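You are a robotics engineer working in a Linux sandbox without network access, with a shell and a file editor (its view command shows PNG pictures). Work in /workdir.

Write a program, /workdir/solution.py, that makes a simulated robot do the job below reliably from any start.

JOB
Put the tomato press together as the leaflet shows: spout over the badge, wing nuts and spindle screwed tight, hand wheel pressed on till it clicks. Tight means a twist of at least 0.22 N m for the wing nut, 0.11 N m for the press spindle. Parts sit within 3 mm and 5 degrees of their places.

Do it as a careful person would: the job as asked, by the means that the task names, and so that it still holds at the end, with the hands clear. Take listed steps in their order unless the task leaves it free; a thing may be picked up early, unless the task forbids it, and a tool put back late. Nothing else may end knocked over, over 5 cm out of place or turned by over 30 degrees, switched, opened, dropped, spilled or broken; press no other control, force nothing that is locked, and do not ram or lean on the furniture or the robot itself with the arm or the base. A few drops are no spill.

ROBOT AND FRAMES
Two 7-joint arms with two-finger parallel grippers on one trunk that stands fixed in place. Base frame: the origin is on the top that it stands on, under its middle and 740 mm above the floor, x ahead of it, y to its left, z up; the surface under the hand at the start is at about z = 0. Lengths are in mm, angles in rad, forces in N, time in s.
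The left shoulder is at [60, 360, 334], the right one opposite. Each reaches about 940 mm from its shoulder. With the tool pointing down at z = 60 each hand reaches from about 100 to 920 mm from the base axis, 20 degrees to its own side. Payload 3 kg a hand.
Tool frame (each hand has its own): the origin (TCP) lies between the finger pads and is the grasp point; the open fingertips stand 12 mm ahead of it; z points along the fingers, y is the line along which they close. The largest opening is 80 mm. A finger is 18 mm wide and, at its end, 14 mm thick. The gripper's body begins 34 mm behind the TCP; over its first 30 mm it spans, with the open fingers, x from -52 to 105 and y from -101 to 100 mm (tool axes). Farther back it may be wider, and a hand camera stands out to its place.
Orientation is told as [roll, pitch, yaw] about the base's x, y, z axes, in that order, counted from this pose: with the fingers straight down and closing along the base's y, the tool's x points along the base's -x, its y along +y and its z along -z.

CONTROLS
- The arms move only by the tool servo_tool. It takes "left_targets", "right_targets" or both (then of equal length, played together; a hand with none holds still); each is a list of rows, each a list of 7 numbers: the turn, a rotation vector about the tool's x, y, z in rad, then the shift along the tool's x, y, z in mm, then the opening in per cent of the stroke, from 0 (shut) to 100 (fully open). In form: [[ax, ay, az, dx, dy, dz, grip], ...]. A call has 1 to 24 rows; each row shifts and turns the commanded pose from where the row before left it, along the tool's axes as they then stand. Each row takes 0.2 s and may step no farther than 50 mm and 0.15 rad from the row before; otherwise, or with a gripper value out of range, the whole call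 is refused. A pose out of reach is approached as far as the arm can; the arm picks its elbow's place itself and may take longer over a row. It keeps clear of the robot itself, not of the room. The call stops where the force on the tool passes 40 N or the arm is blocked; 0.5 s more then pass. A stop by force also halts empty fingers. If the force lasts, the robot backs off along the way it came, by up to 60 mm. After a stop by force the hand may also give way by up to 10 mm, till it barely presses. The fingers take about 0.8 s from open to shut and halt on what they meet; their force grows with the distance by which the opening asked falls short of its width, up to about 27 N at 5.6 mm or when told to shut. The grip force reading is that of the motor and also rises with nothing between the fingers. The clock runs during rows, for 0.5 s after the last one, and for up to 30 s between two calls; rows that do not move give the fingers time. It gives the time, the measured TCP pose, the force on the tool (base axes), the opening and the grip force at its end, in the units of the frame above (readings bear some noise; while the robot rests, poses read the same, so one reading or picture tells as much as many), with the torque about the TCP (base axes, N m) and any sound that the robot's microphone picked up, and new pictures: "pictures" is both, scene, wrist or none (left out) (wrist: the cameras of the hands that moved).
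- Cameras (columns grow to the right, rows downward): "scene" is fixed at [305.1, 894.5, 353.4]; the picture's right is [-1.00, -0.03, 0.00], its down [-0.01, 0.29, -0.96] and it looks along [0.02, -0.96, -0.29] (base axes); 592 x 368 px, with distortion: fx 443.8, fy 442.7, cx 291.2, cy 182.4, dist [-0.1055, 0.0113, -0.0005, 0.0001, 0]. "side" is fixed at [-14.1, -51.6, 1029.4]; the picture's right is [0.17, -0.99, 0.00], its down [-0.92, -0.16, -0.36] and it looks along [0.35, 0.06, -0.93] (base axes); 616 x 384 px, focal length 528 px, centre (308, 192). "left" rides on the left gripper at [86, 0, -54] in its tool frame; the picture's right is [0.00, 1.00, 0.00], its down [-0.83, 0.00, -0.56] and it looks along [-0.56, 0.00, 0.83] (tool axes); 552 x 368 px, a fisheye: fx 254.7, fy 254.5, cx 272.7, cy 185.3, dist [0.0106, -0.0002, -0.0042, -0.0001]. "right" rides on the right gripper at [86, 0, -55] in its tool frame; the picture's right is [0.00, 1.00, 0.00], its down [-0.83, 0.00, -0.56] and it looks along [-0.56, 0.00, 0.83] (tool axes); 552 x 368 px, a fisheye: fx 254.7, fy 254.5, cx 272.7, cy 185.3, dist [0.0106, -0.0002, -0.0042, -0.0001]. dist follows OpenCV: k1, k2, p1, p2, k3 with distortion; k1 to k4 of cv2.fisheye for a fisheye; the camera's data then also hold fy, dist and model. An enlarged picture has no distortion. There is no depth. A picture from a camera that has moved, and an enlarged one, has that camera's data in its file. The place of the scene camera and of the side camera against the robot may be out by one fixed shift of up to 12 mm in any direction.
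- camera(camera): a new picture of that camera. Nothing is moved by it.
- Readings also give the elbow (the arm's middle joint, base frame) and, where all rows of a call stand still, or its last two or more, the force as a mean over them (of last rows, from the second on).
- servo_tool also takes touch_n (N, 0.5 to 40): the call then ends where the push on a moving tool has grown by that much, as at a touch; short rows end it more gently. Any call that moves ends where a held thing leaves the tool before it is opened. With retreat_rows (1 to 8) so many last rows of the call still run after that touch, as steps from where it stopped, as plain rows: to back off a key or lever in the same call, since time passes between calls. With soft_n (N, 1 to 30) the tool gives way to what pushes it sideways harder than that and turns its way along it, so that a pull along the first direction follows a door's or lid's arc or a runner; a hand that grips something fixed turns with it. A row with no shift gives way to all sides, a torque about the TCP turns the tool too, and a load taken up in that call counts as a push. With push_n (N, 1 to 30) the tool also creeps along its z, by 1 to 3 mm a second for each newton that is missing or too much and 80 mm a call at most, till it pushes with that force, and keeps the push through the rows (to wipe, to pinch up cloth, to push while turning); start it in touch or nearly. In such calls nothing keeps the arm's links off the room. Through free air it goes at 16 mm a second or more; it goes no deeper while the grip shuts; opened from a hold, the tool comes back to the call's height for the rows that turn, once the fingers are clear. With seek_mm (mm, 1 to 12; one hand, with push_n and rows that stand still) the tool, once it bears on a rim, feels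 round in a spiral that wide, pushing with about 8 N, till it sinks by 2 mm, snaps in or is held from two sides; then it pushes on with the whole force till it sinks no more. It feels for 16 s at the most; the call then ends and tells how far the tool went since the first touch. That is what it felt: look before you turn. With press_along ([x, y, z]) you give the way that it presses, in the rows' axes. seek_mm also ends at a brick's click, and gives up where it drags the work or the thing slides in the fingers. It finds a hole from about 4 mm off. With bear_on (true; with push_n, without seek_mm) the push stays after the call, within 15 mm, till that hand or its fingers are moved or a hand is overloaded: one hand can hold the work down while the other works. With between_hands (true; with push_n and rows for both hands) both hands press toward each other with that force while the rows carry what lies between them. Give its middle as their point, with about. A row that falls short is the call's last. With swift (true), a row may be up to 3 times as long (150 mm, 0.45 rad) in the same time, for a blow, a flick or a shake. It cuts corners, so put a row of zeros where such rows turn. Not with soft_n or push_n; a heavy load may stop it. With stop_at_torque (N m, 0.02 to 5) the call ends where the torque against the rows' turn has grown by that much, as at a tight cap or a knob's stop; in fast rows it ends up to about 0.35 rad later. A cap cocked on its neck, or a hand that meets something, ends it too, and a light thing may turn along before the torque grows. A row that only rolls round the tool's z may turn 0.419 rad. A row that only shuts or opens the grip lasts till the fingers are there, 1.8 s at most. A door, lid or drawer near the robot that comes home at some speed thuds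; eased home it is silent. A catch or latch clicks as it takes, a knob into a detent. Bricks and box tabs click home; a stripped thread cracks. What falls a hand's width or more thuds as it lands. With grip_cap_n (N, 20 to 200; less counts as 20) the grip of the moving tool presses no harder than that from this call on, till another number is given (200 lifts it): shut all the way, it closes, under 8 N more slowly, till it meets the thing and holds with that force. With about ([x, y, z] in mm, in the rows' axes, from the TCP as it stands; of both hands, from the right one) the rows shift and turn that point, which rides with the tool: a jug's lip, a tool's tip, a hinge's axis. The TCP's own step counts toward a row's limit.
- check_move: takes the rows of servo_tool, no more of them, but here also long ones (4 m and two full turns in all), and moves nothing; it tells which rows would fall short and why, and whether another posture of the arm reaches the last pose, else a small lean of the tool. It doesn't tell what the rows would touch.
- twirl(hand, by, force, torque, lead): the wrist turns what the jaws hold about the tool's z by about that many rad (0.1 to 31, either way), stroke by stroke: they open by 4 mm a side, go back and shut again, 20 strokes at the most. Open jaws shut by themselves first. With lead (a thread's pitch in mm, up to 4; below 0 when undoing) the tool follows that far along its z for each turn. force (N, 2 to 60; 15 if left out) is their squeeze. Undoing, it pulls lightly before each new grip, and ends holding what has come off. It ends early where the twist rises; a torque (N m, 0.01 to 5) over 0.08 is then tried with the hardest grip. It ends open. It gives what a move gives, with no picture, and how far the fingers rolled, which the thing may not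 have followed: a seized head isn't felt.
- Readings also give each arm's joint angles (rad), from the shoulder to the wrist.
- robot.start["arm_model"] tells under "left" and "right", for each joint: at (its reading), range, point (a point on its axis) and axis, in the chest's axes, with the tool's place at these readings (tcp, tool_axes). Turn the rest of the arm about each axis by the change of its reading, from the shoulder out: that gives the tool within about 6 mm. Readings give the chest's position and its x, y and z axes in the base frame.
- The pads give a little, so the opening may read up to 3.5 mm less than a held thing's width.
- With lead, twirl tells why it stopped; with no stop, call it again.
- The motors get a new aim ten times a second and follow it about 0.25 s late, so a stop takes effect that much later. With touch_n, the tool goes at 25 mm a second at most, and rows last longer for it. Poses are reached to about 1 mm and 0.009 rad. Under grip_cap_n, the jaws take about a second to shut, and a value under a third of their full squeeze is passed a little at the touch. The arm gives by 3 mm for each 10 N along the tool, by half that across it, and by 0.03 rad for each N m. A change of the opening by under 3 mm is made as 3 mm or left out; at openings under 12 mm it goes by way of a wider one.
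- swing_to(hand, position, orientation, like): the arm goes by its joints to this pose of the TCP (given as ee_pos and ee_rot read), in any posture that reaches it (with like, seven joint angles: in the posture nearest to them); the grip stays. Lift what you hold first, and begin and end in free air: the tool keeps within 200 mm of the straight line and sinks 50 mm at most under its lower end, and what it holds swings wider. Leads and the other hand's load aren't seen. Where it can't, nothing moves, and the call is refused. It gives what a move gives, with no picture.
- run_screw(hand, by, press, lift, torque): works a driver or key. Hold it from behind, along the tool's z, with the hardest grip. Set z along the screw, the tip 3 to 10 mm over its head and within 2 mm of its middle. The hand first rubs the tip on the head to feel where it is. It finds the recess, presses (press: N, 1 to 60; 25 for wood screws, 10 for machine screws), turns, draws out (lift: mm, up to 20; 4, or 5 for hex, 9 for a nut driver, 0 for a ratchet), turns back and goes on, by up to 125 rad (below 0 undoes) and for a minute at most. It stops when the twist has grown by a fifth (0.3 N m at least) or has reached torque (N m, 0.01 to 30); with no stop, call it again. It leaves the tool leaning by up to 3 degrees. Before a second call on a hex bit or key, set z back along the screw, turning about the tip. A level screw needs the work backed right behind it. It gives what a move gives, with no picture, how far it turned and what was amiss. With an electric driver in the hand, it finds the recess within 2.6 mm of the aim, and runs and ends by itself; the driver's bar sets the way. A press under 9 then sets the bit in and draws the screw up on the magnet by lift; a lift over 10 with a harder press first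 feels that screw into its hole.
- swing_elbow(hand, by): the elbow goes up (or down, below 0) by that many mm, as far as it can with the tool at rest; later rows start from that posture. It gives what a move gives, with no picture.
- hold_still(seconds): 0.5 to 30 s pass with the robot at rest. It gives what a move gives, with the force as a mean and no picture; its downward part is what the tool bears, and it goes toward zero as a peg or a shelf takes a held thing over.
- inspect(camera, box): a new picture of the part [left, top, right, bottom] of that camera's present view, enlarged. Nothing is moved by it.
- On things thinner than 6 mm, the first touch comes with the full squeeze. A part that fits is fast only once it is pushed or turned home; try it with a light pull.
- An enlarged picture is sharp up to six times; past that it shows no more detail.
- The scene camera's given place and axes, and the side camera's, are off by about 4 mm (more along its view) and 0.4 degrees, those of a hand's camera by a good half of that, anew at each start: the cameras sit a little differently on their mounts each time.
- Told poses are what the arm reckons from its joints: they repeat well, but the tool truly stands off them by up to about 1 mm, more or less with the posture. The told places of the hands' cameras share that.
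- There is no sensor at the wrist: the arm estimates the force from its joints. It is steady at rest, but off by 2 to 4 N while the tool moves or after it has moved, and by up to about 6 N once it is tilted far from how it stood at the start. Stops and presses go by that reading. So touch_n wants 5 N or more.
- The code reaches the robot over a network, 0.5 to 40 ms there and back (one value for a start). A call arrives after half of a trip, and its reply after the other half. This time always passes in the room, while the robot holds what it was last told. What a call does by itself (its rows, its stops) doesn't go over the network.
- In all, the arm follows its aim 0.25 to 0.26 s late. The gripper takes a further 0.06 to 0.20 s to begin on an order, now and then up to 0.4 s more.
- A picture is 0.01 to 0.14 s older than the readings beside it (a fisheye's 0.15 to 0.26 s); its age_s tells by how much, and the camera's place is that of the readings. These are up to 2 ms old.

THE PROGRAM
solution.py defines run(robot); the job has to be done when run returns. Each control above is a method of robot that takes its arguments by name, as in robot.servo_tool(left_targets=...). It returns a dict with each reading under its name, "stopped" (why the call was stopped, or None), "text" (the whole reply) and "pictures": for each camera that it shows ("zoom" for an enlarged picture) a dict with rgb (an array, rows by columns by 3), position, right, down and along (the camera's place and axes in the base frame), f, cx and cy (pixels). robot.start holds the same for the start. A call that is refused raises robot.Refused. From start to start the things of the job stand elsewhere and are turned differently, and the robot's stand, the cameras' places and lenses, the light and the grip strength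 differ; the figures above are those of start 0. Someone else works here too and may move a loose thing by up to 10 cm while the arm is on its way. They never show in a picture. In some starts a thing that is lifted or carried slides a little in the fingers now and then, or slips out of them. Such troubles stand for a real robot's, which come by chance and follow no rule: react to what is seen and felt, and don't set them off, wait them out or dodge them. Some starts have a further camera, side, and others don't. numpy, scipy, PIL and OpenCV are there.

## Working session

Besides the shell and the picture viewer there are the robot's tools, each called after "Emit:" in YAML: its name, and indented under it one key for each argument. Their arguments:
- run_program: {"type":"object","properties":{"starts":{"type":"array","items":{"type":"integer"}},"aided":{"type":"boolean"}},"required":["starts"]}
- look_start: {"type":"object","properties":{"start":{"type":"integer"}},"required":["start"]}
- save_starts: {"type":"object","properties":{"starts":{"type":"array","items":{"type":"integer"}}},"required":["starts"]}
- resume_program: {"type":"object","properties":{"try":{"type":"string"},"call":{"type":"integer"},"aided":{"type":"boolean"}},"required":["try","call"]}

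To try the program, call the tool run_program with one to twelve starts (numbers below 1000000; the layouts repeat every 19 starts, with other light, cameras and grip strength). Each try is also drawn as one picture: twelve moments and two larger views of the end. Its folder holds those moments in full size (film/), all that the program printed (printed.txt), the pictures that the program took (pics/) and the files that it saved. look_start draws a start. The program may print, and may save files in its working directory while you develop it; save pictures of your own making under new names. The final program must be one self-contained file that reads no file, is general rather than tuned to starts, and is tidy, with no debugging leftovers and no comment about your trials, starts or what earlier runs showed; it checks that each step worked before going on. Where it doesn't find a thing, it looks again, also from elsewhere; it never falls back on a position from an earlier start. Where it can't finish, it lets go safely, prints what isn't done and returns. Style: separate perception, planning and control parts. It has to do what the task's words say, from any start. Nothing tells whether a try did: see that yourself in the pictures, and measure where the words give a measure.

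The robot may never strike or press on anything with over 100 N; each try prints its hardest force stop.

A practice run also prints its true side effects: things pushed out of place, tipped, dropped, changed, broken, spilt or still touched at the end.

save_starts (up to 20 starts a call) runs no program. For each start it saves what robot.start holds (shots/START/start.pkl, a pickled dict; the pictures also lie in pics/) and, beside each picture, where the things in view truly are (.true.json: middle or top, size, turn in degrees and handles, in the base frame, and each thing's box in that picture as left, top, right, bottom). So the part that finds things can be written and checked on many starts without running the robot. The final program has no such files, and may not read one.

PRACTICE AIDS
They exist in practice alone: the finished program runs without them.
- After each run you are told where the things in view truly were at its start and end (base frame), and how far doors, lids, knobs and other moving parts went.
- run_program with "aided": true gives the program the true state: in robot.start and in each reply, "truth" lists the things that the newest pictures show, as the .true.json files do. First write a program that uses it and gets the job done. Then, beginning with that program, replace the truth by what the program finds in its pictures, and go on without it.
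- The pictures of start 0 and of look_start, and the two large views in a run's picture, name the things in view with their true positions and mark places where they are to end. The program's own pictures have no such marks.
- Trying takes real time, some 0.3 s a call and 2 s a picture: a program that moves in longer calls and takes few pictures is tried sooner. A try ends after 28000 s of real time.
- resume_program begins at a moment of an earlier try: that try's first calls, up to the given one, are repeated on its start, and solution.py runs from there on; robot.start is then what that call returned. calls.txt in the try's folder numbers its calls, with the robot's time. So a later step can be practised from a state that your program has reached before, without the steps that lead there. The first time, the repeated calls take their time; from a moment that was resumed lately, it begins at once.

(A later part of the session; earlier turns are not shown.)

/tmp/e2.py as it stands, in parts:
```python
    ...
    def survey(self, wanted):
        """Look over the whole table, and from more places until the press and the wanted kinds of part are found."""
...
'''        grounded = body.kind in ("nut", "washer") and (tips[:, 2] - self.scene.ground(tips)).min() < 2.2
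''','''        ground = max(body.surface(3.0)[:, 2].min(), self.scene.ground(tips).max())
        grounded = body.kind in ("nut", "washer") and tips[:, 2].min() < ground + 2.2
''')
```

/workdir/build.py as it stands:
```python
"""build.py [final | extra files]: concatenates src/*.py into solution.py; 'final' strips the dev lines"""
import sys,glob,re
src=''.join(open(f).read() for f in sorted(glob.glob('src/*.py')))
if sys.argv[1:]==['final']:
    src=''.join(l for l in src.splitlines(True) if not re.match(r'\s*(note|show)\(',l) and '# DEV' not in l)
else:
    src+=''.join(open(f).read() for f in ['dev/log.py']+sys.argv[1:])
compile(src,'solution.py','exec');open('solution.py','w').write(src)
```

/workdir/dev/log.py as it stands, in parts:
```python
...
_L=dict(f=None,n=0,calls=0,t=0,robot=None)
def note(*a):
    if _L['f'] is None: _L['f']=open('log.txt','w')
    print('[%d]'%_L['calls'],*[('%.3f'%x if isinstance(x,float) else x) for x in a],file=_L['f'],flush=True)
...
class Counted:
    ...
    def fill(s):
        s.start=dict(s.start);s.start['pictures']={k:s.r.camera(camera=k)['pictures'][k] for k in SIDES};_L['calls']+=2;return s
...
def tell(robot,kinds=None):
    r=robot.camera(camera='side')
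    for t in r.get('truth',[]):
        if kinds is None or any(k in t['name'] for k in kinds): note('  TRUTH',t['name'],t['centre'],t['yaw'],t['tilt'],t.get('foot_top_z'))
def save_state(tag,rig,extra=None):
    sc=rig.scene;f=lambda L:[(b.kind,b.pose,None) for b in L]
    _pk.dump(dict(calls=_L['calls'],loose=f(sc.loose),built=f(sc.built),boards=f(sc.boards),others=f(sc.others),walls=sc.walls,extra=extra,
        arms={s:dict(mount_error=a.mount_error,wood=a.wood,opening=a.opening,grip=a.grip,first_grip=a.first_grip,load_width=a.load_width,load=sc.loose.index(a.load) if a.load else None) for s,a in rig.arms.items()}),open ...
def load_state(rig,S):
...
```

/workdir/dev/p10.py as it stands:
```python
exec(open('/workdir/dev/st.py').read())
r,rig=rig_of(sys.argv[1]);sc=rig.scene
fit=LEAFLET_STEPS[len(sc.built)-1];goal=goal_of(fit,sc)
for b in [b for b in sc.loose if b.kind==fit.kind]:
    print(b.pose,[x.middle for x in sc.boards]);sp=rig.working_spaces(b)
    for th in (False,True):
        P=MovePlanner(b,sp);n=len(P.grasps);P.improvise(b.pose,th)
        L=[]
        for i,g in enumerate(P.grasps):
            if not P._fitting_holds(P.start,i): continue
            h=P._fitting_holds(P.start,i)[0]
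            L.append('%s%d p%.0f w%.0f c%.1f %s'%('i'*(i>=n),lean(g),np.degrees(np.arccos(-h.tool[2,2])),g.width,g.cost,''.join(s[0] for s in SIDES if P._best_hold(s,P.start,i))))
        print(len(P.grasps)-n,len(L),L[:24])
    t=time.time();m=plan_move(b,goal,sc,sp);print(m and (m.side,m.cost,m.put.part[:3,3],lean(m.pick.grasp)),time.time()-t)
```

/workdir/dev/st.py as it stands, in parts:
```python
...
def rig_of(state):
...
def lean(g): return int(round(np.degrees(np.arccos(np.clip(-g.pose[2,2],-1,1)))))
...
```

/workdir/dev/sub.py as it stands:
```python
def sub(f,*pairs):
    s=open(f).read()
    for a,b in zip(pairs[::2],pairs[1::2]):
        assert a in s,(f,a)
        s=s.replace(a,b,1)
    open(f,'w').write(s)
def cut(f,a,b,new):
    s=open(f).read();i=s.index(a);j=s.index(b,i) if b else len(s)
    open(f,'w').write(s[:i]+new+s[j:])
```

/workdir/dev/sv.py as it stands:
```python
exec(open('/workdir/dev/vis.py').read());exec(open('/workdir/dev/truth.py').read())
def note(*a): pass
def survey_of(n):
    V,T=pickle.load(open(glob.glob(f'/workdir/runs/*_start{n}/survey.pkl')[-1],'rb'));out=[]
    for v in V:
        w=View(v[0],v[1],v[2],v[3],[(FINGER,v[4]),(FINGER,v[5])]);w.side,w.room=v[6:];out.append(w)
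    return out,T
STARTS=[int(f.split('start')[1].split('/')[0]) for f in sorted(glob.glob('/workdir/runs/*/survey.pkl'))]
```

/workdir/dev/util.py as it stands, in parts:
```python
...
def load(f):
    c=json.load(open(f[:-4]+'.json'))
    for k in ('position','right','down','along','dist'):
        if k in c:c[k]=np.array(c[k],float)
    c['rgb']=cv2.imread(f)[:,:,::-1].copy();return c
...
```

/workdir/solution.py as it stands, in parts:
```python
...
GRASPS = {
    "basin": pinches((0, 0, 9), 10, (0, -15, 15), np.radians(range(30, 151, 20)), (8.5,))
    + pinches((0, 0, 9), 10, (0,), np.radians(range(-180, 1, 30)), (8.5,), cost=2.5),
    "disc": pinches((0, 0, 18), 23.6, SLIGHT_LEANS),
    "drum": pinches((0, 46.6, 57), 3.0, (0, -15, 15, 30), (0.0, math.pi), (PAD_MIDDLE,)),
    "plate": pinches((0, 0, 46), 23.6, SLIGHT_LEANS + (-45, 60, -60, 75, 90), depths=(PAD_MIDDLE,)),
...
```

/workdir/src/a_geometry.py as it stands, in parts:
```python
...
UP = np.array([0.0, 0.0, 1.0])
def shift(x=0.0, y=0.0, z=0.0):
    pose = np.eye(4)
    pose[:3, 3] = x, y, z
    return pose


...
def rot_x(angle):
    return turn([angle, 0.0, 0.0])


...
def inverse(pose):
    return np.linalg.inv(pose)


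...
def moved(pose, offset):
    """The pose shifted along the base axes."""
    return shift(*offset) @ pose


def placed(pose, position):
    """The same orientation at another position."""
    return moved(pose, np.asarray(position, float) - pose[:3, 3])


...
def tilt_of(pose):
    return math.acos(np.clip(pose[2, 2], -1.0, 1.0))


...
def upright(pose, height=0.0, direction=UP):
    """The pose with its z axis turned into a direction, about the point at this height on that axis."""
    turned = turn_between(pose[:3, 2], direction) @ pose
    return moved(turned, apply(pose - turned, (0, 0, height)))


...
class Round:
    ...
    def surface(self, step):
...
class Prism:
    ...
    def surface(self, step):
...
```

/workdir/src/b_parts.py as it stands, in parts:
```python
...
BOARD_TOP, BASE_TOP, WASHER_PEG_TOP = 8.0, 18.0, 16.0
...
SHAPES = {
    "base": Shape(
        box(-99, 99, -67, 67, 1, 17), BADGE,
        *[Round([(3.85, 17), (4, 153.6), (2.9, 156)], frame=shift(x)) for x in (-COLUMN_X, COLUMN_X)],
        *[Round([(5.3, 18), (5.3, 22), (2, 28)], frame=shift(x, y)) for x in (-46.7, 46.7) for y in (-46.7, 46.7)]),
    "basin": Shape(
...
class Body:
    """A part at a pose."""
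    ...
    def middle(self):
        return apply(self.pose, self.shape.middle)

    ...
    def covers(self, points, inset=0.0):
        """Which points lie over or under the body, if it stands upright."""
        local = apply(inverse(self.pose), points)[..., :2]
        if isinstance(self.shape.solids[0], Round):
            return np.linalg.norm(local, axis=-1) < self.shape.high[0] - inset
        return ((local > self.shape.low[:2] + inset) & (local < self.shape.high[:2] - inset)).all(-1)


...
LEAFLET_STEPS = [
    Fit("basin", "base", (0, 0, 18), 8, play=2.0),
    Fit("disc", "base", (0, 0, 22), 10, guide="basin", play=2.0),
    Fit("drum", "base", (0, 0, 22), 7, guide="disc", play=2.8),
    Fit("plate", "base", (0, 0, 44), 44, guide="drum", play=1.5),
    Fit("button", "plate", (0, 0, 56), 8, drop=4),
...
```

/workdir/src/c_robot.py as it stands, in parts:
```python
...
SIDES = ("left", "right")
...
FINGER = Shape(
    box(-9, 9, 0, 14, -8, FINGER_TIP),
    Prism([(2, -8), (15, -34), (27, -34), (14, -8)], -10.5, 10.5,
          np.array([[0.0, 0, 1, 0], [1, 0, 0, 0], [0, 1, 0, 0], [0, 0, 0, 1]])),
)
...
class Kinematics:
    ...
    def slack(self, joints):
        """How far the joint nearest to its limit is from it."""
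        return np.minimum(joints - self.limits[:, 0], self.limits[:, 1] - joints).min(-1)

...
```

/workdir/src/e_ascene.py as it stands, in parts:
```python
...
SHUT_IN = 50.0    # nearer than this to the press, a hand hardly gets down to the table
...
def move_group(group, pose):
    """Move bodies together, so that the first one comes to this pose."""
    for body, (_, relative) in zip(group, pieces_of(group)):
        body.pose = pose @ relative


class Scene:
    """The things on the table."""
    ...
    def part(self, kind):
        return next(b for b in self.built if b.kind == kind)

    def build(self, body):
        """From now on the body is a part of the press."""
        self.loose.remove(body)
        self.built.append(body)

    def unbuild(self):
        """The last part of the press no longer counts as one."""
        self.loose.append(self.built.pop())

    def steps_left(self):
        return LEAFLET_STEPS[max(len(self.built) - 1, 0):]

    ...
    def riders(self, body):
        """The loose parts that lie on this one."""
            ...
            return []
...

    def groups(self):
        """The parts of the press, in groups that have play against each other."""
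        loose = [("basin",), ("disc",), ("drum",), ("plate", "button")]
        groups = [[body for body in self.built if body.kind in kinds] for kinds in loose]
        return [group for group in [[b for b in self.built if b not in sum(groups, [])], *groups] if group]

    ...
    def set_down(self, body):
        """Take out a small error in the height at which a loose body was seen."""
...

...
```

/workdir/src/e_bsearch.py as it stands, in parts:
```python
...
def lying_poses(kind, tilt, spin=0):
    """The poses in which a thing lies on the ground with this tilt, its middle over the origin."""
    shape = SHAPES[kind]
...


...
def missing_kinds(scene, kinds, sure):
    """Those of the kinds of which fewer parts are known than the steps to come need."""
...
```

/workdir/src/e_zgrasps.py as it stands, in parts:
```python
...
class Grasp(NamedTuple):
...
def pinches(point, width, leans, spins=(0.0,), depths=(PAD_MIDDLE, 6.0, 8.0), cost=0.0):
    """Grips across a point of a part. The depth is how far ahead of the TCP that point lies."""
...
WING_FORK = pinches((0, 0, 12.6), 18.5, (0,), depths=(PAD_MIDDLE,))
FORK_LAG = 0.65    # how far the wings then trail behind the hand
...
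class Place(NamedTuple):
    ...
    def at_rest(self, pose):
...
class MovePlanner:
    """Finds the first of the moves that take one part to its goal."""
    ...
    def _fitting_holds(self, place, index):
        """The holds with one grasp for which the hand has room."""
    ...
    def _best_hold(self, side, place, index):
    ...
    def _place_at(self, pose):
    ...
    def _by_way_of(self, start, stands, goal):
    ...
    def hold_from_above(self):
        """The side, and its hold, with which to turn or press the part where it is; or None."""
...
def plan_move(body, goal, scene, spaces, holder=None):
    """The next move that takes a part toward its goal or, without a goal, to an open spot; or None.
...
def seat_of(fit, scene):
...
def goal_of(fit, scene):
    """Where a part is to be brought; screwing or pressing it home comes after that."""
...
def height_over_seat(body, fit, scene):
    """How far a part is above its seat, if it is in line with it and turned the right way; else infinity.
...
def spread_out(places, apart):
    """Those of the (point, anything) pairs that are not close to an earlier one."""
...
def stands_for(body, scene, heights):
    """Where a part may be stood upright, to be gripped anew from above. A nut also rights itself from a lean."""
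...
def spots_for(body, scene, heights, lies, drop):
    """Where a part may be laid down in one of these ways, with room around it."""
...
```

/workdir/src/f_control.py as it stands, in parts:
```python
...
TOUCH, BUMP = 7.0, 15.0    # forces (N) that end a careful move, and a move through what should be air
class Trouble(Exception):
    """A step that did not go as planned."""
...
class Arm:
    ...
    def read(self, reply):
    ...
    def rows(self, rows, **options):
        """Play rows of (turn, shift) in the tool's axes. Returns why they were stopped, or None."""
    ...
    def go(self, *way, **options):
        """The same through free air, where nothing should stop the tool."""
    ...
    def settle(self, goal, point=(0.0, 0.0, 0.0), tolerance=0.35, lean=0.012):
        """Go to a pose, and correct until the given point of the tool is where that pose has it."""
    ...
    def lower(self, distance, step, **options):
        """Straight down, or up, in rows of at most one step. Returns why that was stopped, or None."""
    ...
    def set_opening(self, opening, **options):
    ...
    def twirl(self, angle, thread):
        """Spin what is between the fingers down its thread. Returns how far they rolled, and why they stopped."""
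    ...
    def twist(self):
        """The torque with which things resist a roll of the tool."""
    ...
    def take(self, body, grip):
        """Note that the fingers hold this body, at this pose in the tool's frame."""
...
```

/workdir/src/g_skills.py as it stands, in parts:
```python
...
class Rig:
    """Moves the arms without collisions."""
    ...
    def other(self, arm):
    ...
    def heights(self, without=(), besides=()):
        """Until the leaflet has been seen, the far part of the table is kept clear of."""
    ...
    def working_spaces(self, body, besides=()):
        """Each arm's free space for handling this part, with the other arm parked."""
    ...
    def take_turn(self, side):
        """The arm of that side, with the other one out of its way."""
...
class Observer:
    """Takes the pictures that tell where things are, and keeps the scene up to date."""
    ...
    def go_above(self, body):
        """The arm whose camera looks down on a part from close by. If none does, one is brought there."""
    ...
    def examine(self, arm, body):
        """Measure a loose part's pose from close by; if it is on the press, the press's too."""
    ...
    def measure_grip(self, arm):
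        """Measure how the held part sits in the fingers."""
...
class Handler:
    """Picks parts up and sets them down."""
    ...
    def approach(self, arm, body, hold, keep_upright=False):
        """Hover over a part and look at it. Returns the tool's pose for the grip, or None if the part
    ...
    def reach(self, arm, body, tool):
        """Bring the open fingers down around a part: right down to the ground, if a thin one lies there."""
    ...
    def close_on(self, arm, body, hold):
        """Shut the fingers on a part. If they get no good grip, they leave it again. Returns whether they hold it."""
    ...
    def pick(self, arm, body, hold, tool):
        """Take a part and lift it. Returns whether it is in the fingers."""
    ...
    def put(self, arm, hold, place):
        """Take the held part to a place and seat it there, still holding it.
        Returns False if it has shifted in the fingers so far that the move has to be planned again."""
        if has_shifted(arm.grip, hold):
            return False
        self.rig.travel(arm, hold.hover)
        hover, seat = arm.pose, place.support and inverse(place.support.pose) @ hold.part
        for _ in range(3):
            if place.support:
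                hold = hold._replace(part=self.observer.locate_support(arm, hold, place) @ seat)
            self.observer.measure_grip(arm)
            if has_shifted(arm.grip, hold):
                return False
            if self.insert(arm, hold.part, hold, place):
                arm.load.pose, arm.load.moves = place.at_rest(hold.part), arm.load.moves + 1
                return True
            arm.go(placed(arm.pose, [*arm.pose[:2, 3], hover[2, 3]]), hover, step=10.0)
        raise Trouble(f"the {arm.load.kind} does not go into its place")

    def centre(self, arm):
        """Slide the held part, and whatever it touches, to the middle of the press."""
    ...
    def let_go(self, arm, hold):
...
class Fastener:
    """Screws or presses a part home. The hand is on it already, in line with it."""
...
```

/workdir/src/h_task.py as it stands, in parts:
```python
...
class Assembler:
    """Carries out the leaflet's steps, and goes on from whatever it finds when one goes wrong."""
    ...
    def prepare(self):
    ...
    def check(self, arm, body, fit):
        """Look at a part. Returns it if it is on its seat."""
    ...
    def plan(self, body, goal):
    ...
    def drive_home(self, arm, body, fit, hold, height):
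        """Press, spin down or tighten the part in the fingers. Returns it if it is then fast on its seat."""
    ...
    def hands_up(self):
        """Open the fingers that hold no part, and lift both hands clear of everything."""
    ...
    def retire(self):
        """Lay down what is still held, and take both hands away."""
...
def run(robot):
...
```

```bash
cd /workdir && python3 - <<'EOF'
s=open('/tmp/e2.py').read()
s=s.replace('''        ground = max(body.surface(3.0)[:, 2].min(), self.scene.ground(tips).max())
        grounded = body.kind in ("nut", "washer") and tips[:, 2].min() < ground + 2.2
''','''        tips = tips[tips[:, 2] < tips[:, 2].min() + 0.8]
        ground = np.maximum(self.rig.heights([body]).height(tips, 0), self.scene.ground(tips))
        grounded = body.kind in ("nut", "washer") and np.median(tips[:, 2] - ground) < 2.4
''')
s+=r'''
cut(f,'    def pick(self','    def insert',"""    def pick(self, arm, body, hold, tool):
        \"\"\"Take a part and lift it. Returns whether it is in the fingers.\"\"\"
        hover = arm.pose[2, 3]
        self.reach(arm, body, tool)
        if not self.close_on(arm, body, hold):
            return False
        body.pose, miss = tool @ inverse(hold.grasp.pose), inverse(arm.pose) @ tool
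        arm.take(body, moved(miss, (0, -miss[1, 3], 0)) @ inverse(hold.grasp.pose))
        self.lift(arm, hold, hover)
        return True

    def lift(self, arm, hold, height):
        body = arm.load
        if arm.lower(-12.0, 4.0, touch_n=BUMP):
            self.let_go(arm, hold)
            raise Trouble(f"the {body.kind} does not come up")
        arm.go(placed(arm.pose, [*arm.pose[:2, 3], height]), step=20.0)
        self.observer.measure_grip(arm)

""")
sub(f,"""    def tighten(self""","""    @staticmethod
    def run_up(arm, thread, height):
        \"\"\"Spin a part up its thread by this height. Returns whether it has come off in the fingers.\"\"\"
        start, width, travel = arm.pose[:3, 3], arm.gap, 0.0
        while travel < height + 2 * thread.pitch:
            rolled, stop = arm.twirl(-3 * math.pi, thread)
            if stop or abs(rolled) < 0.1 or arm.gap < width + 2.5:
                break
            travel += thread.pitch * abs(rolled) / (2 * math.pi)
            arm.settle(placed(upright(arm.pose, 0.0, -UP), start + min(travel, height) * UP), tolerance=0.7, lean=0.02)
        return width / 2 < arm.gap < width + 2.5

    @staticmethod
    def loosen(arm):
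        \"\"\"One stroke backward, as far as the wrist goes; then the fingers come off the wings again.\"\"\"
        for _ in range(16):
            if arm.model.slack(arm.joints) < 0.15 or arm.rows([[0, 0, -0.1, 0, 0, 0]]):
                break
            note("loosen", arm.twist())
        arm.rows([[0, 0, FORK_LAG / 3, 0, 0, 0]] * 3)

    def tighten(self""")

f='src/h_task.py'
cut(f,'    ACTIONS_PER_STEP','    def prepare',"""    ACTIONS_PER_STEP, TROUBLES_PER_STEP = 60, 12
    SEATED = 2.0       # a part that is seen within this height of its seat counts as seated
    CROWDING = 130.0   # loose parts that are nearer than this to each other may keep a hand away

    def __init__(self, robot):
        self.scene, self.refusal = Scene(), robot.Refused
        self.rig = Rig(robot, self.scene)
        self.observer = Observer(self.rig)
        self.handler = Handler(self.rig, self.observer)
        self.fastener = Fastener()
        self.astray = None    # the kind of a part that has fallen where the press has to be opened for it

""")
cut(f,'    def carry_out','    def check(',"""    def assemble(self):
        actions, troubles, in_doubt = Counter(), Counter(), False
        while self.scene.steps_left():
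            fit = self.scene.steps_left()[0]
            if not actions[fit]: save_state(fit.kind, self.rig)    # DEV
            actions[fit] += 1
            if actions[fit] > self.ACTIONS_PER_STEP:
                raise Trouble(f"the {fit.kind} does not come to sit as it should")
            try:
                if in_doubt:
                    self.hands_up()
                    self.observer.survey({fit.kind, self.astray} | {b.kind for b in self.scene.loose if not b.sure})
                    save_state("surveyed", self.rig, self.astray)    # DEV
                    in_doubt = False
                done = self.rescue(fit) if self.astray else self.advance(fit)
                if done:
                    self.scene.build(done)
            except (Trouble, self.refusal) as trouble:
                troubles[fit] += 1
                in_doubt = in_doubt or not isinstance(trouble, NoWay)
                note("TROUBLE", trouble)
                if troubles[fit] == self.TROUBLES_PER_STEP:
                    raise
                print(f"At the {fit.kind}: {trouble}. Looking again.")

    def advance(self, fit):
        \"\"\"Do the next thing that this step needs. Returns the part once it is seen to be in place and fast.\"\"\"
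        if any(self.lay_aside(body) for body in self.in_the_way(fit)):
            return None
        holder = self.rig.holder()
        bodies = [holder.load] if holder else self.scene.at_press(fit.kind) or self.scene.of_kind(fit.kind)
        if not bodies or bodies[0].kind != fit.kind:
            raise Trouble(f"no {fit.kind} is at hand")
        body = min(bodies, key=lambda body: height_over_seat(body, fit, self.scene))
        height = math.inf if holder else height_over_seat(body, fit, self.scene)
        near = not holder and np.linalg.norm((body.middle - seat_of(fit, self.scene)[:3, 3])[:2]) < 15
        if near and not body.examined:
            return self.observer.examine(self.observer.go_above(body), body)
        if height > fit.stand_off + self.SEATED:
            return self.bring(fit, bodies)
        if fit.stand_off:
            return self.fasten(fit, body, height)
        return self.check(self.observer.go_above(body), body, fit)

    def rescue(self, fit):
        \"\"\"Do the next thing that is needed to get at the part that has gone astray: take parts off, the last one first.\"\"\"
        if self.rig.holder():
            if not self.lay_aside(self.rig.holder().load):
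                raise Trouble("there is nowhere to put down what is in the fingers")
            return
        seated = [body for body in self.scene.of_kind(fit.kind)
                  if height_over_seat(body, fit, self.scene) < fit.stand_off + self.SEATED]
        strays = [body for body in self.scene.at_press(self.astray) if body not in seated]
        note("RESCUE", self.astray, fit.kind, len(strays), len(seated))
        if not strays:
            self.astray = None
        elif not strays[0].examined:
            self.look_closer(strays[0])
        elif not self.lay_aside(strays[0]):
            if seated:
                self.take_off(fit, seated[0])
            elif self.scene.built[1:]:
                self.scene.unbuild()
            else:
                raise Trouble(f"neither hand gets at the {self.astray}")

""")
cut(f,'    def plan(self','    def drive_home',"""    def plan(self, body, goal, without=(), besides=()):
        holder = self.rig.holder()
        held = holder and (holder.side, Grasp(inverse(holder.grip), holder.gap + 1.0))
        return plan_move(body, goal, self.scene, self.rig.working_spaces([body, *without], besides), held)

    def carry(self, body, move):
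        \"\"\"Take a part to where the move ends. Returns the arm that then holds it there, or None.\"\"\"
        note("=====", body.kind, move.side, "held" if self.rig.holder() else body.middle, math.degrees(math.acos(-min(move.pick.grasp.pose[2, 2], 1) * .99999)), move.pick.grasp.width, move.cost, move.put.part[:3, 3], tilt_of(move.put.part), move.pick.opening, move.put.opening, move.put.rise)
        arm, body.snug = self.rig.take_turn(move.side), False
        if not arm.load:
            tool = self.handler.approach(arm, body, move.pick)
            if tool is None or not self.handler.pick(arm, body, move.pick, tool):
                return None
        return arm if self.handler.put(arm, move.put, move.place) else None

    def in_the_way(self, fit):
        \"\"\"The parts of later steps that are in the fingers, on this step's part or on the press,
        or that the crossbar would shut in.\"\"\"
        if self.rig.holder():
            return [body for body in [self.rig.holder().load] if body.kind != fit.kind]
        later, base = [body for body in self.scene.loose if body.kind != fit.kind], self.scene.built[0]
        found = [rider for body in self.scene.of_kind(fit.kind) for rider in self.scene.riders(body)]
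        found += [body for body in later if base.covers(body.middle) and body.middle[2] > BASE_TOP]
        if fit.kind == "crossbar":
            crossbar = Body(fit.kind, seat_of(fit, self.scene))
            found += [body for body in later
                      if crossbar.covers(body.middle, -SHUT_IN) and not self.plan(body, None, besides=[crossbar])]
        return found

    def lay_aside(self, body):
        \"\"\"Move a part to an open spot. Returns whether there is a way to do so.\"\"\"
        move = self.plan(body, None)
        arm = move and self.carry(body, move)
        if arm:
            self.handler.let_go(arm, move.put)
        return bool(move)

    def bring(self, fit, bodies):
        \"\"\"Make one move toward the goal with the handiest of these parts.\"\"\"
        goal = goal_of(fit, self.scene)
        plans = [(move, body) for body in bodies for move in [self.plan(body, goal)] if move]
        if not plans:
            return self.make_way(min(bodies, key=lambda body: body.examined))
        move, body = min(plans, key=lambda plan: (plan[0].place is not goal, plan[0].cost))
        arm = self.carry(body, move)
        if not arm:
            return None
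        if move.place is goal and goal.straight:
            return self.drive_home(arm, body, fit, move.put, fit.stand_off)
        if move.place is goal and fit.play:
            self.handler.centre(arm)
        self.handler.let_go(arm, move.put)
        return None

    def look_closer(self, body):
        self.observer.examine(self.observer.go_above(body), body)
        self.scene.set_down(body)

    def make_way(self, body):
        \"\"\"No way was found to take this part to its place. Perhaps it lies otherwise than it seemed from afar,
        or something keeps the hands from it, or it would be easier to take from somewhere else.\"\"\"
        if self.rig.holder():
            raise Trouble(f"there is nowhere to put the {body.kind} down")
        if not body.examined:
            return self.look_closer(body)
        if body.moves < 7 and self.lay_aside(body):
            return None
        neighbours = sorted((other for other in self.scene.loose if other is not body
                             and np.linalg.norm(other.middle - body.middle) < self.CROWDING + other.shape.reach),
                            key=lambda other: np.linalg.norm(other.middle - body.middle))
        if neighbours and self.plan(body, None, neighbours) and any(map(self.lay_aside, neighbours)):
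            return None
        if body not in self.scene.at_press(body.kind):
            raise Trouble(f"no way was found to take the {body.kind} to its place")
        print(f"The {body.kind} lies where no hand gets at it. Opening the press again.")
        self.astray = body.kind
        return None

    def take_from_above(self, fit, body, height, by_wings):
        \"\"\"Put a hand on a part that stands on its seat, in line with it. Returns the arm and its hold, or None twice.\"\"\"
        found = MovePlanner(body, self.rig.working_spaces([body]), WING_FORK if by_wings else None).hold_from_above()
        if not found:
            raise Trouble(f"neither hand gets above the {fit.kind}")
        note("===== fasten", fit.kind, height, found[0], found[1].cost, found[1].joints)
        arm, hold = self.rig.take_turn(found[0]), found[1]
        tool = self.handler.approach(arm, body, hold, keep_upright=True)
        if tool is None or abs(height_over_seat(body, fit, self.scene) - height) > self.SEATED:
            return None, None
        self.handler.reach(arm, body, tool)
        if by_wings:
            arm.set_opening(hold.grasp.width)
        elif not self.handler.close_on(arm, body, hold):
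            return None, None
        return arm, hold

    def fasten(self, fit, body, height):
        \"\"\"Drive on a part that has been started on its seat.\"\"\"
        body.snug = body.snug and height < self.SEATED
        arm, hold = self.take_from_above(fit, body, height, fit.kind == "nut" and body.snug)
        return arm and self.drive_home(arm, body, fit, hold, height)

    def take_off(self, fit, body):
        \"\"\"Do the next thing that is needed to get a part off its seat.\"\"\"
        height = height_over_seat(body, fit, self.scene)
        if not fit.thread:
            if not self.lay_aside(body):
                raise Trouble(f"the {fit.kind} cannot be taken off again")
            return
        by_wings = fit.kind == "nut" and body.snug and height < self.SEATED
        arm, hold = self.take_from_above(fit, body, height, by_wings)
        if not arm:
            return
        body.snug = not by_wings
        if by_wings:
            self.fastener.loosen(arm)
        elif self.fastener.run_up(arm, fit.thread, fit.stand_off - height):
            arm.opening, body.pose = 0.0, arm.pose @ inverse(hold.grasp.pose)
            arm.take(body, inverse(hold.grasp.pose))
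            self.handler.lift(arm, hold, arm.model.tool(hold.hover)[2, 3] + fit.stand_off)
            return
        body.pose = placed(upright(arm.pose @ inverse(hold.grasp.pose)), body.pose[:3, 3])
        self.handler.let_go(arm, hold._replace(opening=max(hold.opening, arm.opening)))
        self.observer.examine(arm, body)

""")
sub(f,'if fit.loose else','if fit.play else')
cut(f,'def run(robot)',None,"""def run(robot):
    robot = Counted(robot)    # DEV
    assembler = Assembler(robot)
    try:
        assembler.prepare()
        assembler.assemble()
        print("The press is put together.")
    except (Trouble, robot.Refused) as trouble:
        print(f"Stopped, as {trouble}. Not done: {', '.join(fit.kind for fit in assembler.scene.steps_left())}.")
    try:
        assembler.retire()
    except (Trouble, robot.Refused) as trouble:
        print(f"The hands could not be taken away, as {trouble}.")
""")
sub(f,'self.observer.survey([fit.kind for fit in LEAFLET_STEPS])','self.observer.survey({fit.kind for fit in LEAFLET_STEPS})')
sub('src/a_geometry.py','import math\n','import math\nfrom collections import Counter\n')
sub('src/e_ascene.py',"""    def at_press(""","""    def of_kind(self, kind):
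        return [body for body in self.loose if body.kind == kind]

    def at_press(""",'[body for body in self.loose if body.kind == kind and self.built[0].covers(body.middle, -SHUT_IN)]','[body for body in self.of_kind(kind) if self.built[0].covers(body.middle, -SHUT_IN)]')
'''
open('/tmp/e2.py','w').write(s)
EOF
python3 /tmp/e2.py && python3 build.py && grep -n "working_spaces\|\.loose)\|fit.loose" src/*.py dev/p6.py dev/p10.py dev/f1.py dev/r1.py; cat dev/r1.py dev/mk.py dev/f1.py; cat dev/p6.py
```

```text
src/g_skills.py:40:    def working_spaces(self, without, besides=()):
src/g_skills.py:224:        spaces = self.rig.working_spaces([])
src/h_task.py:114:        return plan_move(body, goal, self.scene, self.rig.working_spaces([body, *without], besides), held)
src/h_task.py:191:        found = MovePlanner(body, self.rig.working_spaces([body]), WING_FORK if by_wings else None).hold_from_above()
dev/p6.py:10:            t=time.time();m=plan_move(body,goal,sc,rig.working_spaces(body))
dev/p6.py:17:            body.pose=moved(body.pose,-fit.stand_off*UP);sp=rig.working_spaces(body)
dev/p10.py:5:    print(b.pose,[x.middle for x in sc.boards]);sp=rig.working_spaces(b)
def run(robot):
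    robot=Counted(robot,STATE['calls']).fill();A=Assembler(robot);load_state(A.rig,STATE)
    tell(robot,['nut','spindle','wheel','washer'])
    for fit in LEAFLET_STEPS[globals().get('FIRST',len(A.scene.built)-1):globals().get('LAST',14)]:
        save_state(fit.kind,A.rig);A.carry_out(fit)
    A.retire();tell(robot)
"""mk.py state.pkl extra.py: solution.py that resumes from a saved state"""
import sys,glob,base64,pickle
src=''.join(open(f).read() for f in sorted(glob.glob('src/*.py'))+['dev/log.py'])
raw=open(sys.argv[1],'rb').read()
src+='\nimport base64\nSTATE=_pk.loads(base64.b64decode(%r))\n'%base64.b64encode(raw).decode()
src+='''def resumed(robot):
    robot=Counted(robot,STATE['calls']).fill();sc=Scene();rig=Rig(robot,sc);load_state(rig,STATE);ob=Observer(rig)
    return robot,sc,rig,ob,Handler(rig,ob)
'''
open('solution.py','w').write(src+''.join(open(f).read() for f in sys.argv[2:]))
compile(open('solution.py').read(),'s','exec');print('call',pickle.loads(raw)['calls'])
import sys,os,time
os.makedirs('/tmp/f',exist_ok=True);os.chdir('/tmp/f')
exec(open('/workdir/solution.py').read());exec(open('/workdir/dev/fake.py').read())
Arm.calibrate=lambda s:True
for n in map(int,sys.argv[1:]):
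    t=time.time();f=Fake(n);run(f);print(n,f.n,f.zooms,round(time.time()-t))
exec(open('/workdir/dev/st.py').read())
def plan_from(state,kinds=None):
    r,rig=rig_of(state);sc=rig.scene;out=[];T0=time.time()
    for fit in LEAFLET_STEPS[len(sc.built)-1:]:
        B=[b for b in sc.loose if b.kind==fit.kind]
        if not B: out.append(fit.kind+' MISSING');break
        body=B[0];goal=goal_of(fit,sc);txt=fit.kind+'(%d,%d t%d r%d):'%(*body.middle[:2],np.degrees(tilt_of(body.pose)),np.degrees(np.arcsin(body.pose[2,0])))
        if kinds and fit.kind not in kinds: body.pose=moved(goal.poses[0],-fit.stand_off*UP);sc.build(body);continue
        for rep in range(4):
            t=time.time();m=plan_move(body,goal,sc,rig.working_spaces(body))
            if m is None: txt+=' NONE(%.0fs)'%(time.time()-t);body.pose=goal.poses[0];break
            pt=lambda h:np.degrees(np.arccos(-h.tool[2,2]*.99999))
            txt+=' %s%d%s w%.0f p%.0f/%.0f c%.1f'%(m.side[0],lean(m.pick.grasp),'' if any(m.pick.grasp is g for g in GRASPS[fit.kind]) else 'i',m.pick.grasp.width,pt(m.pick),pt(m.put),m.cost)+('' if m.place is goal else '>(%d,%d t%d)'%(*m.put.part[:2,3],np.degrees(tilt_of(m.put.part))))+('(%.0fs)'%(time.time()-t) if time.time()-t>8 else '')
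            body.pose=m.place.at_rest(m.put.part)
            if m.place is goal: break
        if fit.stand_off:
            body.pose=moved(body.pose,-fit.stand_off*UP);sp=rig.working_spaces(body)
            for G in [None]+[WING_FORK]*(fit.kind=='nut'):
                h=MovePlanner(body,sp,G).hold_from_above();txt+=' +%s%.1f'%(h[0][0],h[1].cost) if h else ' +NONE'
        out.append(txt);sc.build(body)
    print(state,'%.0fs'%(time.time()-T0),'\n   '+'\n   '.join(out),flush=True)
if __name__=='__main__':
    kinds=[a for a in sys.argv[1:] if '/' not in a]
    for a in sys.argv[1:]:
        if '/' in a: plan_from(a,kinds)
```

```bash
cd /workdir && grep -n "def load_dump" -A14 dev/vis.py; grep -l "survey_of" dev/*.py; cat dev/s3.py | head -40; cat dev/fake.py
```

```text
60:def load_dump(f):
61-    """views, items, others of a dNNN dump"""
62-    import os
63-    d=os.path.dirname(f)
64-    if d not in _IDX:
65-        _IDX[d]={}
66-        for p in glob.glob(d+'/pics/*zoom*.png'): _IDX[d][int(cv2.imread(p).sum())]=p
67-    V,I,O=pickle.load(open(f,'rb'));S=dict(SHAPES,finger=FINGER);g=lambda L:[(S[n],p) for n,p in L];views=[]
68-    for s,pose,fo,c,b,w in V:
69-        v=View(cv2.imread(_IDX[d][s])[:,:,::-1].copy(),pose,fo,c,g(b));v.wood=w;views.append(v)
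70-    return views,g(I),g(O)
dev/s1.py
dev/s2.py
dev/s3.py
dev/sv.py
dev/v1.py
exec(open('/workdir/dev/sv.py').read())
POSES=pickle.load(open('dev/poses.pkl','rb'))
def prep(n):
    V,T=survey_of(n)
    for side in SIDES:
        w=wood_chroma([v for v in V if v.side==side and not v.room])
        for v in V:
            if v.side==side: v.wood=w
    return V,[Body(*p) for p in POSES[n][0]]
def dist(b,p):
    c=Body(b.kind,p);ang=np.degrees(math.acos(np.clip(p[:3,2]@b.pose[:3,2],-1,1)))
    L=LOOKS[b.kind];c0=p[:3,0]@b.pose[:3,0]
    if L.mark or not L.round: ang=max(ang,np.degrees(math.acos(np.clip(c0 if L.mark or b.kind=='leaflet' else abs(c0),-1,1))))
    return np.linalg.norm(c.middle-b.middle),ang
def note(*a): NOTES.append(a)
if __name__=='__main__':
  for n in map(int,sys.argv[1:]):
    V,B=prep(n);out=[];sc=Scene();T=time.time();NOTES=[]
    read_walls(sc,V);read_table(sc,[v for v in V if not v.room],[v for v in V if v.room]);t1=time.time()-T
    for rep in range(2):
      for b in B:
        x=min([dist(b,r.pose) for r in sc.bodies() if r.kind==b.kind]+[(999,0)])
        if x[0]>(3 if b.kind!='leaflet' else 9) or x[1]>8: out.append('%s!(%.0f,%.0f)'%(b.kind,*x))
      if rep==0: out.append(str([[round(y[0],2) for y in x[1]] for x in NOTES if x[0]=='disc']));read_table(sc,[v for v in V if not v.room],[]);out.append('|')
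    print(n,'%.0fs %.0fs'%(t1,time.time()-T-t1),*out,flush=True)
    pickle.dump(([(b.kind,b.pose) for b in sc.bodies()],sc.walls),open(f'dev/found{n}.pkl','wb'))
import pickle,json,glob
class Fake:
    class Refused(Exception): pass
    def __init__(s,n):
        s.start=pickle.load(open(f'/workdir/shots/{n}/start.pkl','rb'))
        s.start['truth']=max((json.load(open(f))['things'] for f in glob.glob(f'/workdir/shots/{n}/pics/*.true.json')),key=len)
        s.K={k:Kinematics(k,s.start) for k in SIDES};s.q={k:np.array(s.start[k+'_joint angles']) for k in SIDES};s.gap={k:80. for k in SIDES};s.n=0;s.zooms=0
    def rep(s,stop=None):
        s.n+=1;r={'stopped':stop,'text':'','t':s.n}
        for k in SIDES:
            T=s.K[k].tool(s.q[k]);r.update({k+'_ee_pos':T[:3,3],k+'_ee_rot':angles_of(T),k+'_joint angles':s.q[k],k+'_finger_gap':s.gap[k],k+'_finger_force':0,k+'_ft_force':[0,0,0],k+'_torque':[0,0,0]})
        return r
    def swing_to(s,hand,position,orientation,like):
        s.q[hand]=np.array(like);return s.rep()
    def servo_tool(s,**kw):
        for k in SIDES:
            T=s.K[k].tool(s.q[k]);rows=kw.get(k+'_targets',[]);assert len(rows)<=24
            for r in rows:
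                assert np.linalg.norm(r[3:6])<=50 and (np.linalg.norm(r[:3])<=.15 or (abs(r[2])<.419 and not r[0] and not r[1])),r
                T=T@shift(*r[3:6])@turn(r[:3]);q=s.K[k].follow(s.q[k],T)
                if q is None or s.K[k].slack(q)<0: return s.rep('out of reach')
                s.q[k]=q;s.gap[k]=r[6]*.8
        return s.rep()
    def hold_still(s,**k): return s.rep()
    def inspect(s,camera,box):
        s.zooms+=1;r=s.rep();T=s.K[camera].tool(s.q[camera])@CAMERA_MOUNT
        r['pictures']={'zoom':dict(rgb=np.zeros((60,60,3),np.uint8),position=T[:3,3],right=T[:3,0],down=T[:3,1],along=T[:3,2],f=60.,cx=30,cy=30)};return r
    camera=hold_still
```

```bash
cd /workdir && cat > /tmp/e3.py <<'EOF'
exec(open('dev/sub.py').read())
sub('src/f_control.py','''            lost.pose, lost.sure = self.pose @ self.grip, False
''','''            lost.pose, lost.sure = moved(lost.pose, (self.pose[:3, 3] - lost.middle) * (1, 1, 0)), False
''')
f='src/g_skills.py'
sub(f,'''                arm.load.pose, arm.load.moves = place.at_rest(hold.part), arm.load.moves + 1
''','''                self.scene.relocate(arm.load, place.at_rest(hold.part))
''','''        lost = [body.middle * (1, 1, 0) for body in scene.loose if body.kind in wanted and not body.sure]
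''','''        lost = [body for body in scene.loose if body.kind in wanted and not body.sure]
''','''                spots = [spot for spot, _ in spread_out(zip([scene.built[0].pose[:3, 3], *lost], itertools.count()), 130.0)]
''','''                doubtful = [scene.built[0], *lost, *(b for b in scene.loose if b.kind in wanted and not b.sure)]
                spots = [spot for spot, _ in spread_out(((b.middle * (1, 1, 0), b) for b in doubtful), 130.0)][:3]
''')
sub('src/e_ascene.py','''    def groups(self):''','''    def relocate(self, body, pose):
        """A part has been carried to this pose, with whatever lay on it."""
        riders = self.riders(body)
        move_group([body, *riders], pose)
        body.moves += 1
        for rider in riders:
            rider.examined = False

    def groups(self):''')
open('dev/log.py','a').write('''def dump_survey(sc,views,spots,kinds):
    names={id(v):k for k,v in SHAPES.items()};names[id(FINGER)]='finger';nm=lambda L:[(names[id(s)],p) for s,p in L];f=lambda L:[(b.kind,b.pose,None) for b in L]
    _pk.dump(([(int(v.rgb.sum()),v.pose,v.focal,v.centre,nm(v.blockers),v.wood) for v in views],[],[]),open('sv_%d.pkl'%_L['calls'],'wb'))
    _pk.dump(dict(loose=f(sc.loose),built=f(sc.built),boards=f(sc.boards),others=f(sc.others),walls=sc.walls,spots=spots,kinds=kinds),open('svs_%d.pkl'%_L['calls'],'wb'))
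    note('DUMP',kinds,spots)
''')
sub('dev/p6.py','rig.working_spaces(body))','rig.working_spaces([body]))','sp=rig.working_spaces(body)','sp=rig.working_spaces([body])')
sub('dev/p10.py','working_spaces(b)','working_spaces([b])')
sub('dev/s3.py',"str([[round(y[0],2) for y in x[1]] for x in NOTES if x[0]=='disc'])","str([(x[0],[float(round(y[0],2)) for y in x[1]]) for x in NOTES if x[0] in GRASPS and any(y[0]<.66 for y in x[1][:sum(f.kind==x[0] for f in LEAFLET_STEPS)])])","    pickle.dump(([(b.kind","    if 0: pickle.dump(([(b.kind")
open('dev/r1.py','w').write('''def run(robot):
    robot=Counted(robot,STATE['calls']).fill();A=Assembler(robot);load_state(A.rig,STATE);A.astray=STATE['extra']
    for b in A.scene.built: b.snug=b.kind=='nut'
    tell(robot,['nut','spindle','wheel','washer'])
    A.assemble();A.retire();tell(robot)
''')
EOF
python3 /tmp/e3.py && python3 build.py && (python3 dev/s3.py 21 23 25 26 28 > /tmp/a.txt 2>&1 & python3 dev/s3.py 30 32 33 35 36 > /tmp/b.txt 2>&1; wait; cat /tmp/a.txt /tmp/b.txt)
```

```text
21 48s 13s disc!(4,0) washer!(5,0) [('basin', [0.64, 0.21]), ('disc', [0.64, 0.52]), ('wheel', [0.61, 0.31]), ('spindle', [0.56, 0.26]), ('nut', [0.6, 0.58, 0.18])] | disc!(4,0) washer!(5,0)
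23 36s 8s disc!(3,0) [('spindle', [0.62, 0.34]), ('button', [0.57, 0.3]), ('nut', [0.65, 0.67, 0.16])] | disc!(3,0)
25 29s 4s disc!(4,0) [('nut', [0.64, 0.62, 0.4])] | disc!(4,0)
26 31s 3s nut!(4,1) [('spindle', [0.63, 0.28]), ('nut', [0.64, 0.61, 0.18])] | nut!(4,1)
28 41s 10s disc!(3,0) crossbar!(3,0) washer!(4,0) washer!(4,0) nut!(4,3) nut!(3,4) [('wheel', [0.58, 0.5]), ('spindle', [0.53, 0.26]), ('button', [0.64, 0.32]), ('nut', [0.62, 0.56, 0.12])] | disc!(3,0) crossbar!(3,0) washer!(4,0) washer!(4,0) nut!(4,1) nut!(3,3)
30 41s 3s [('wheel', [0.58, 0.52]), ('spindle', [0.63, 0.32])] |
32 35s 6s nut!(4,1) nut!(3,2) peg board!(3,0) [('spindle', [0.6, 0.33])] | nut!(4,1) nut!(4,2) peg board!(3,0)
33 32s 3s nut!(4,2) wheel!(3,0) [('spindle', [0.65, 0.28]), ('nut', [0.59, 0.57, 0.22])] | nut!(4,2) wheel!(3,0)
35 36s 14s disc!(4,0) [('crossbar', [0.65, 0.11]), ('spindle', [0.5, 0.24]), ('button', [0.65, 0.18]), ('nut', [0.59, 0.57, 0.15])] | disc!(4,0)
36 32s 4s [('basin', [0.65, 0.28]), ('spindle', [0.65, 0.29]), ('nut', [0.68, 0.6, 0.08])] |
```

```bash
cd /workdir && python3 - <<'EOF'
exec(open('dev/sub.py').read())
sub('src/g_skills.py','''        held = self.rig.holder() and self.rig.holder().load
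''','''        held, wary = self.rig.holder() and self.rig.holder().load, bool(scene.built)
''','missing_kinds(scene, wanted, True), spots)','missing_kinds(scene, wanted, wary), spots)',
'not spots and missing_kinds(scene, wanted, True)','not spots and missing_kinds(scene, wanted, wary)',
'missing_kinds(scene, wanted, True), spots)','missing_kinds(scene, wanted, wary), spots)')
EOF
python3 build.py; ls runs/041_start74/state* runs/041_start69/state*; cat > dev/p13.py <<'EOF'
exec(open('/workdir/dev/st.py').read())
def chain(rig,body,fit):
    sc=rig.scene;goal=goal_of(fit,sc);txt='';body.examined=True
    for rep in range(4):
        t=time.time();m=plan_move(body,goal,sc,rig.working_spaces([body]))
        if m is None: return txt+' NONE(%.0fs)'%(time.time()-t)
        pt=lambda h:np.degrees(np.arccos(-h.tool[2,2]*.99999))
        txt+=' %s%d%s w%.0f p%.0f/%.0f c%.1f'%(m.side[0],lean(m.pick.grasp),'' if any(m.pick.grasp is g for g in GRASPS[fit.kind]) else 'i',m.pick.grasp.width,pt(m.pick),pt(m.put),m.cost)+('' if m.place is goal else '>(%d,%d t%d)'%(*m.put.part[:2,3],np.degrees(tilt_of(m.put.part))))+('(%.0fs)'%(time.time()-t) if time.time()-t>8 else '')
        if m.place is goal: return txt
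        body.pose=m.place.at_rest(m.put.part)
    return txt
if sys.argv[1]=='washer':
  for st in ('041_start74/state_*washer*','041_start69/state_0700*'):
    for x,y,z in ((89,-37,18),(60,55,18),(0,-64,18),(90,55,18),(-70,40,18),(40,0,144),(115,0,0),(30,85,0),(0,30,50)):
        r,rig=rig_of(st);sc=rig.scene;b=sc.of_kind('washer')[0];b.pose=sc.built[0].pose@shift(x,y,z)
        print((x,y,z),chain(rig,b,sc.steps_left()[0]),flush=True)
else:
  for st in ('041_start69/state_*wheel*','041_start72/state_*wheel*'):
    for p,tilt in (((380,-60,8),180),((450,250,0),180),((250,-200,8),180),((380,-60,8),90),((450,250,0),43)):
        r,rig=rig_of(st);sc=rig.scene;b=sc.of_kind('wheel')[0];b.pose=moved(lying_poses('wheel',tilt)[0],p);sc.set_down(b)
        print(p,tilt,sc.built[0].pose[:2,3],chain(rig,b,sc.steps_left()[0]),flush=True)
EOF
python3 dev/p13.py washer > /tmp/a.txt 2>&1 & python3 dev/p13.py wheel > /tmp/b.txt 2>&1; wait; cat /tmp/a.txt /tmp/b.txt
```

```text
runs/041_start69/state_0056_basin.pkl
runs/041_start69/state_0116_disc.pkl
runs/041_start69/state_0174_drum.pkl
runs/041_start69/state_0326_plate.pkl
runs/041_start69/state_0474_button.pkl
runs/041_start69/state_0529_sleeve.pkl
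runs/041_start69/state_0588_sleeve.pkl
runs/041_start69/state_0646_crossbar.pkl
runs/041_start69/state_0700_washer.pkl
runs/041_start69/state_0815_washer.pkl
runs/041_start69/state_0862_nut.pkl
runs/041_start69/state_1094_nut.pkl
runs/041_start69/state_1293_spindle.pkl
runs/041_start69/state_1447_wheel.pkl
runs/041_start74/state_0056_basin.pkl
runs/041_start74/state_0112_disc.pkl
runs/041_start74/state_0223_drum.pkl
runs/041_start74/state_0275_plate.pkl
runs/041_start74/state_0339_button.pkl
runs/041_start74/state_0441_sleeve.pkl
runs/041_start74/state_0496_sleeve.pkl
runs/041_start74/state_0556_crossbar.pkl
runs/041_start74/state_0610_washer.pkl
runs/041_start74/state_0716_washer.pkl
Still running in the background as job /tmp/bash_jobs.1000/ced961e458da (pid 11190).
```

```bash
cat /tmp/a.txt /tmp/b.txt
```

```text
(89, -37, 18)  NONE(1s)
(60, 55, 18)  NONE(1s)
(0, -64, 18)  NONE(1s)
(90, 55, 18)  r55i w22 p55/55 c7.4
(-70, 40, 18)  NONE(1s)
(40, 0, 144)  r0 w22 p0/0 c1.3
(115, 0, 0)  NONE(1s)
(30, 85, 0)  r42 w22 p42/42 c6.0
(0, 30, 50)  NONE(1s)
(89, -37, 18)  l55i w22 p55/55 c7.1
(60, 55, 18)  NONE(1s)
(0, -64, 18)  NONE(1s)
(90, 55, 18)  r55 w22 p55/55 c5.9
(-70, 40, 18)  NONE(1s)
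(40, 0, 144)  r0 w22 p0/0 c1.2
(115, 0, 0)  NONE(1s)
(30, 85, 0)  NONE(1s)
(0, 30, 50)  NONE(1s)
(380, -60, 8) 180 [231.79  60.24]  NONE(249s)
(450, 250, 0) 180 [231.79  60.24]  NONE(194s)
```

```bash
cd /workdir && kill -- -$(cat /tmp/bash_jobs.1000/ced961e458da/pid); cat > /tmp/t1.py <<'EOF'
exec(open('/workdir/dev/st.py').read())
r,rig=rig_of('041_start69/state_*wheel*');sc=rig.scene;b=sc.of_kind('wheel')[0];b.pose=moved(lying_poses('wheel',180)[0],(450,250,0));sc.set_down(b)
sp=rig.working_spaces([b]);G=pinches((0,0,4),25.4,(125,-125,135,-135),depths=(8.0,),cost=2)
P=MovePlanner(b,sp,G+GRASPS['wheel']);H=sp['left'].heights
print([len(P._fitting_holds(P.start,i)) for i in range(4)],[[bool(P._best_hold(s,P.start,i)) for s in SIDES] for i in range(4)])
S=spots_for(b,sc,H,[rot_x(a) for a in np.radians((72,80))],6.0);print(len(S))
for s in S[:16]:
    t=time.time();m=P.carry(P.start,s);print(s.poses[0][:3,3],round(np.degrees(tilt_of(s.poses[0]))),[len(P._fitting_holds(s,i)) for i in range(4)],m and round(m.cost,1),round(time.time()-t,1))
    if m:
        there=P._place_at(m.put.part);st=stands_for(b,sc,H);print('  ',len(st),[len(P._fitting_holds(there,i)) for i in range(len(P.grasps))],[len(P._fitting_holds(st[0],i)) for i in range(len(P.grasps))],bool(P._by_way_of(there,st,goal_of(LEAFLET_STEPS[-1],sc))));break
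EOF
timeout 300 python3 /tmp/t1.py
cat > /tmp/t2.py <<'EOF'
exec(open('/workdir/dev/st.py').read())
for st in ('041_start74/state_0610*','041_start69/state_0700*'):
    for x,y,z in ((89,-37,18),(70,55,18),(82,24,18),(-70,38,18),(-75,-30,18),(115,0,0),(30,85,0),(0,30,50)):
        r,rig=rig_of(st);sc=rig.scene;b=sc.of_kind('washer')[0];b.pose=sc.built[0].pose@shift(x,y,z);b.examined=True
        while True:
            m=plan_move(b,None,sc,rig.working_spaces([b]))
            if m or len(sc.built)==1: break
            sc.built.pop()
        print((x,y,z),sc.built[-1].kind,m and (m.side,lean(m.pick.grasp)),flush=True)
EOF
timeout 270 python3 /tmp/t2.py
```

```text
[0, 6, 0, 5] [[False, False], [False, False], [False, False], [False, False]]
56
[383.06 112.74  21.92] 72 [0, 0, 0, 0] None 0.0
[395.00 100.81  21.92] 72 [0, 0, 0, 0] None 0.0
[406.94 112.74  21.92] 72 [0, 0, 0, 0] None 0.0
[395.00 124.68  21.92] 72 [0, 0, 0, 0] None 0.0
[382.64 112.74  24.93] 80 [0, 0, 0, 0] None 0.0
[395.00 100.38  24.93] 80 [0, 0, 0, 0] None 0.0
[407.36 112.74  24.93] 80 [0, 0, 0, 0] None 0.0
[395.00 125.10  24.93] 80 [0, 0, 0, 0] None 0.0
[338.06 247.74  29.92] 72 [0, 0, 0, 0] None 0.0
[350.00 235.81  29.92] 72 [0, 0, 0, 0] None 0.0
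[361.94 247.74  29.92] 72 [0, 0, 0, 0] None 0.0
[350.00 259.68  29.92] 72 [0, 0, 0, 0] None 0.0
[337.64 247.74  32.93] 80 [0, 0, 0, 0] None 0.0
[350.00 235.38  32.93] 80 [0, 0, 0, 0] None 0.0
[362.36 247.74  32.93] 80 [0, 0, 0, 0] None 0.0
[350.00 260.10  32.93] 80 [0, 0, 0, 0] None 0.0
(89, -37, 18) sleeve ('left', 55)
(70, 55, 18) disc ('right', 0)
(82, 24, 18) base None
(-70, 38, 18) sleeve ('left', 42)
(-75, -30, 18) base ('right', 30)
(115, 0, 0) base None
(30, 85, 0) crossbar ('left', 42)
(0, 30, 50) disc ('right', 0)
(89, -37, 18) crossbar ('left', 55)
(70, 55, 18) disc ('right', 0)
(82, 24, 18) base None
(-70, 38, 18) base None
(-75, -30, 18) base ('right', 30)
(115, 0, 0) base None
(30, 85, 0) disc ('right', 0)
(0, 30, 50) disc ('right', 0)
```

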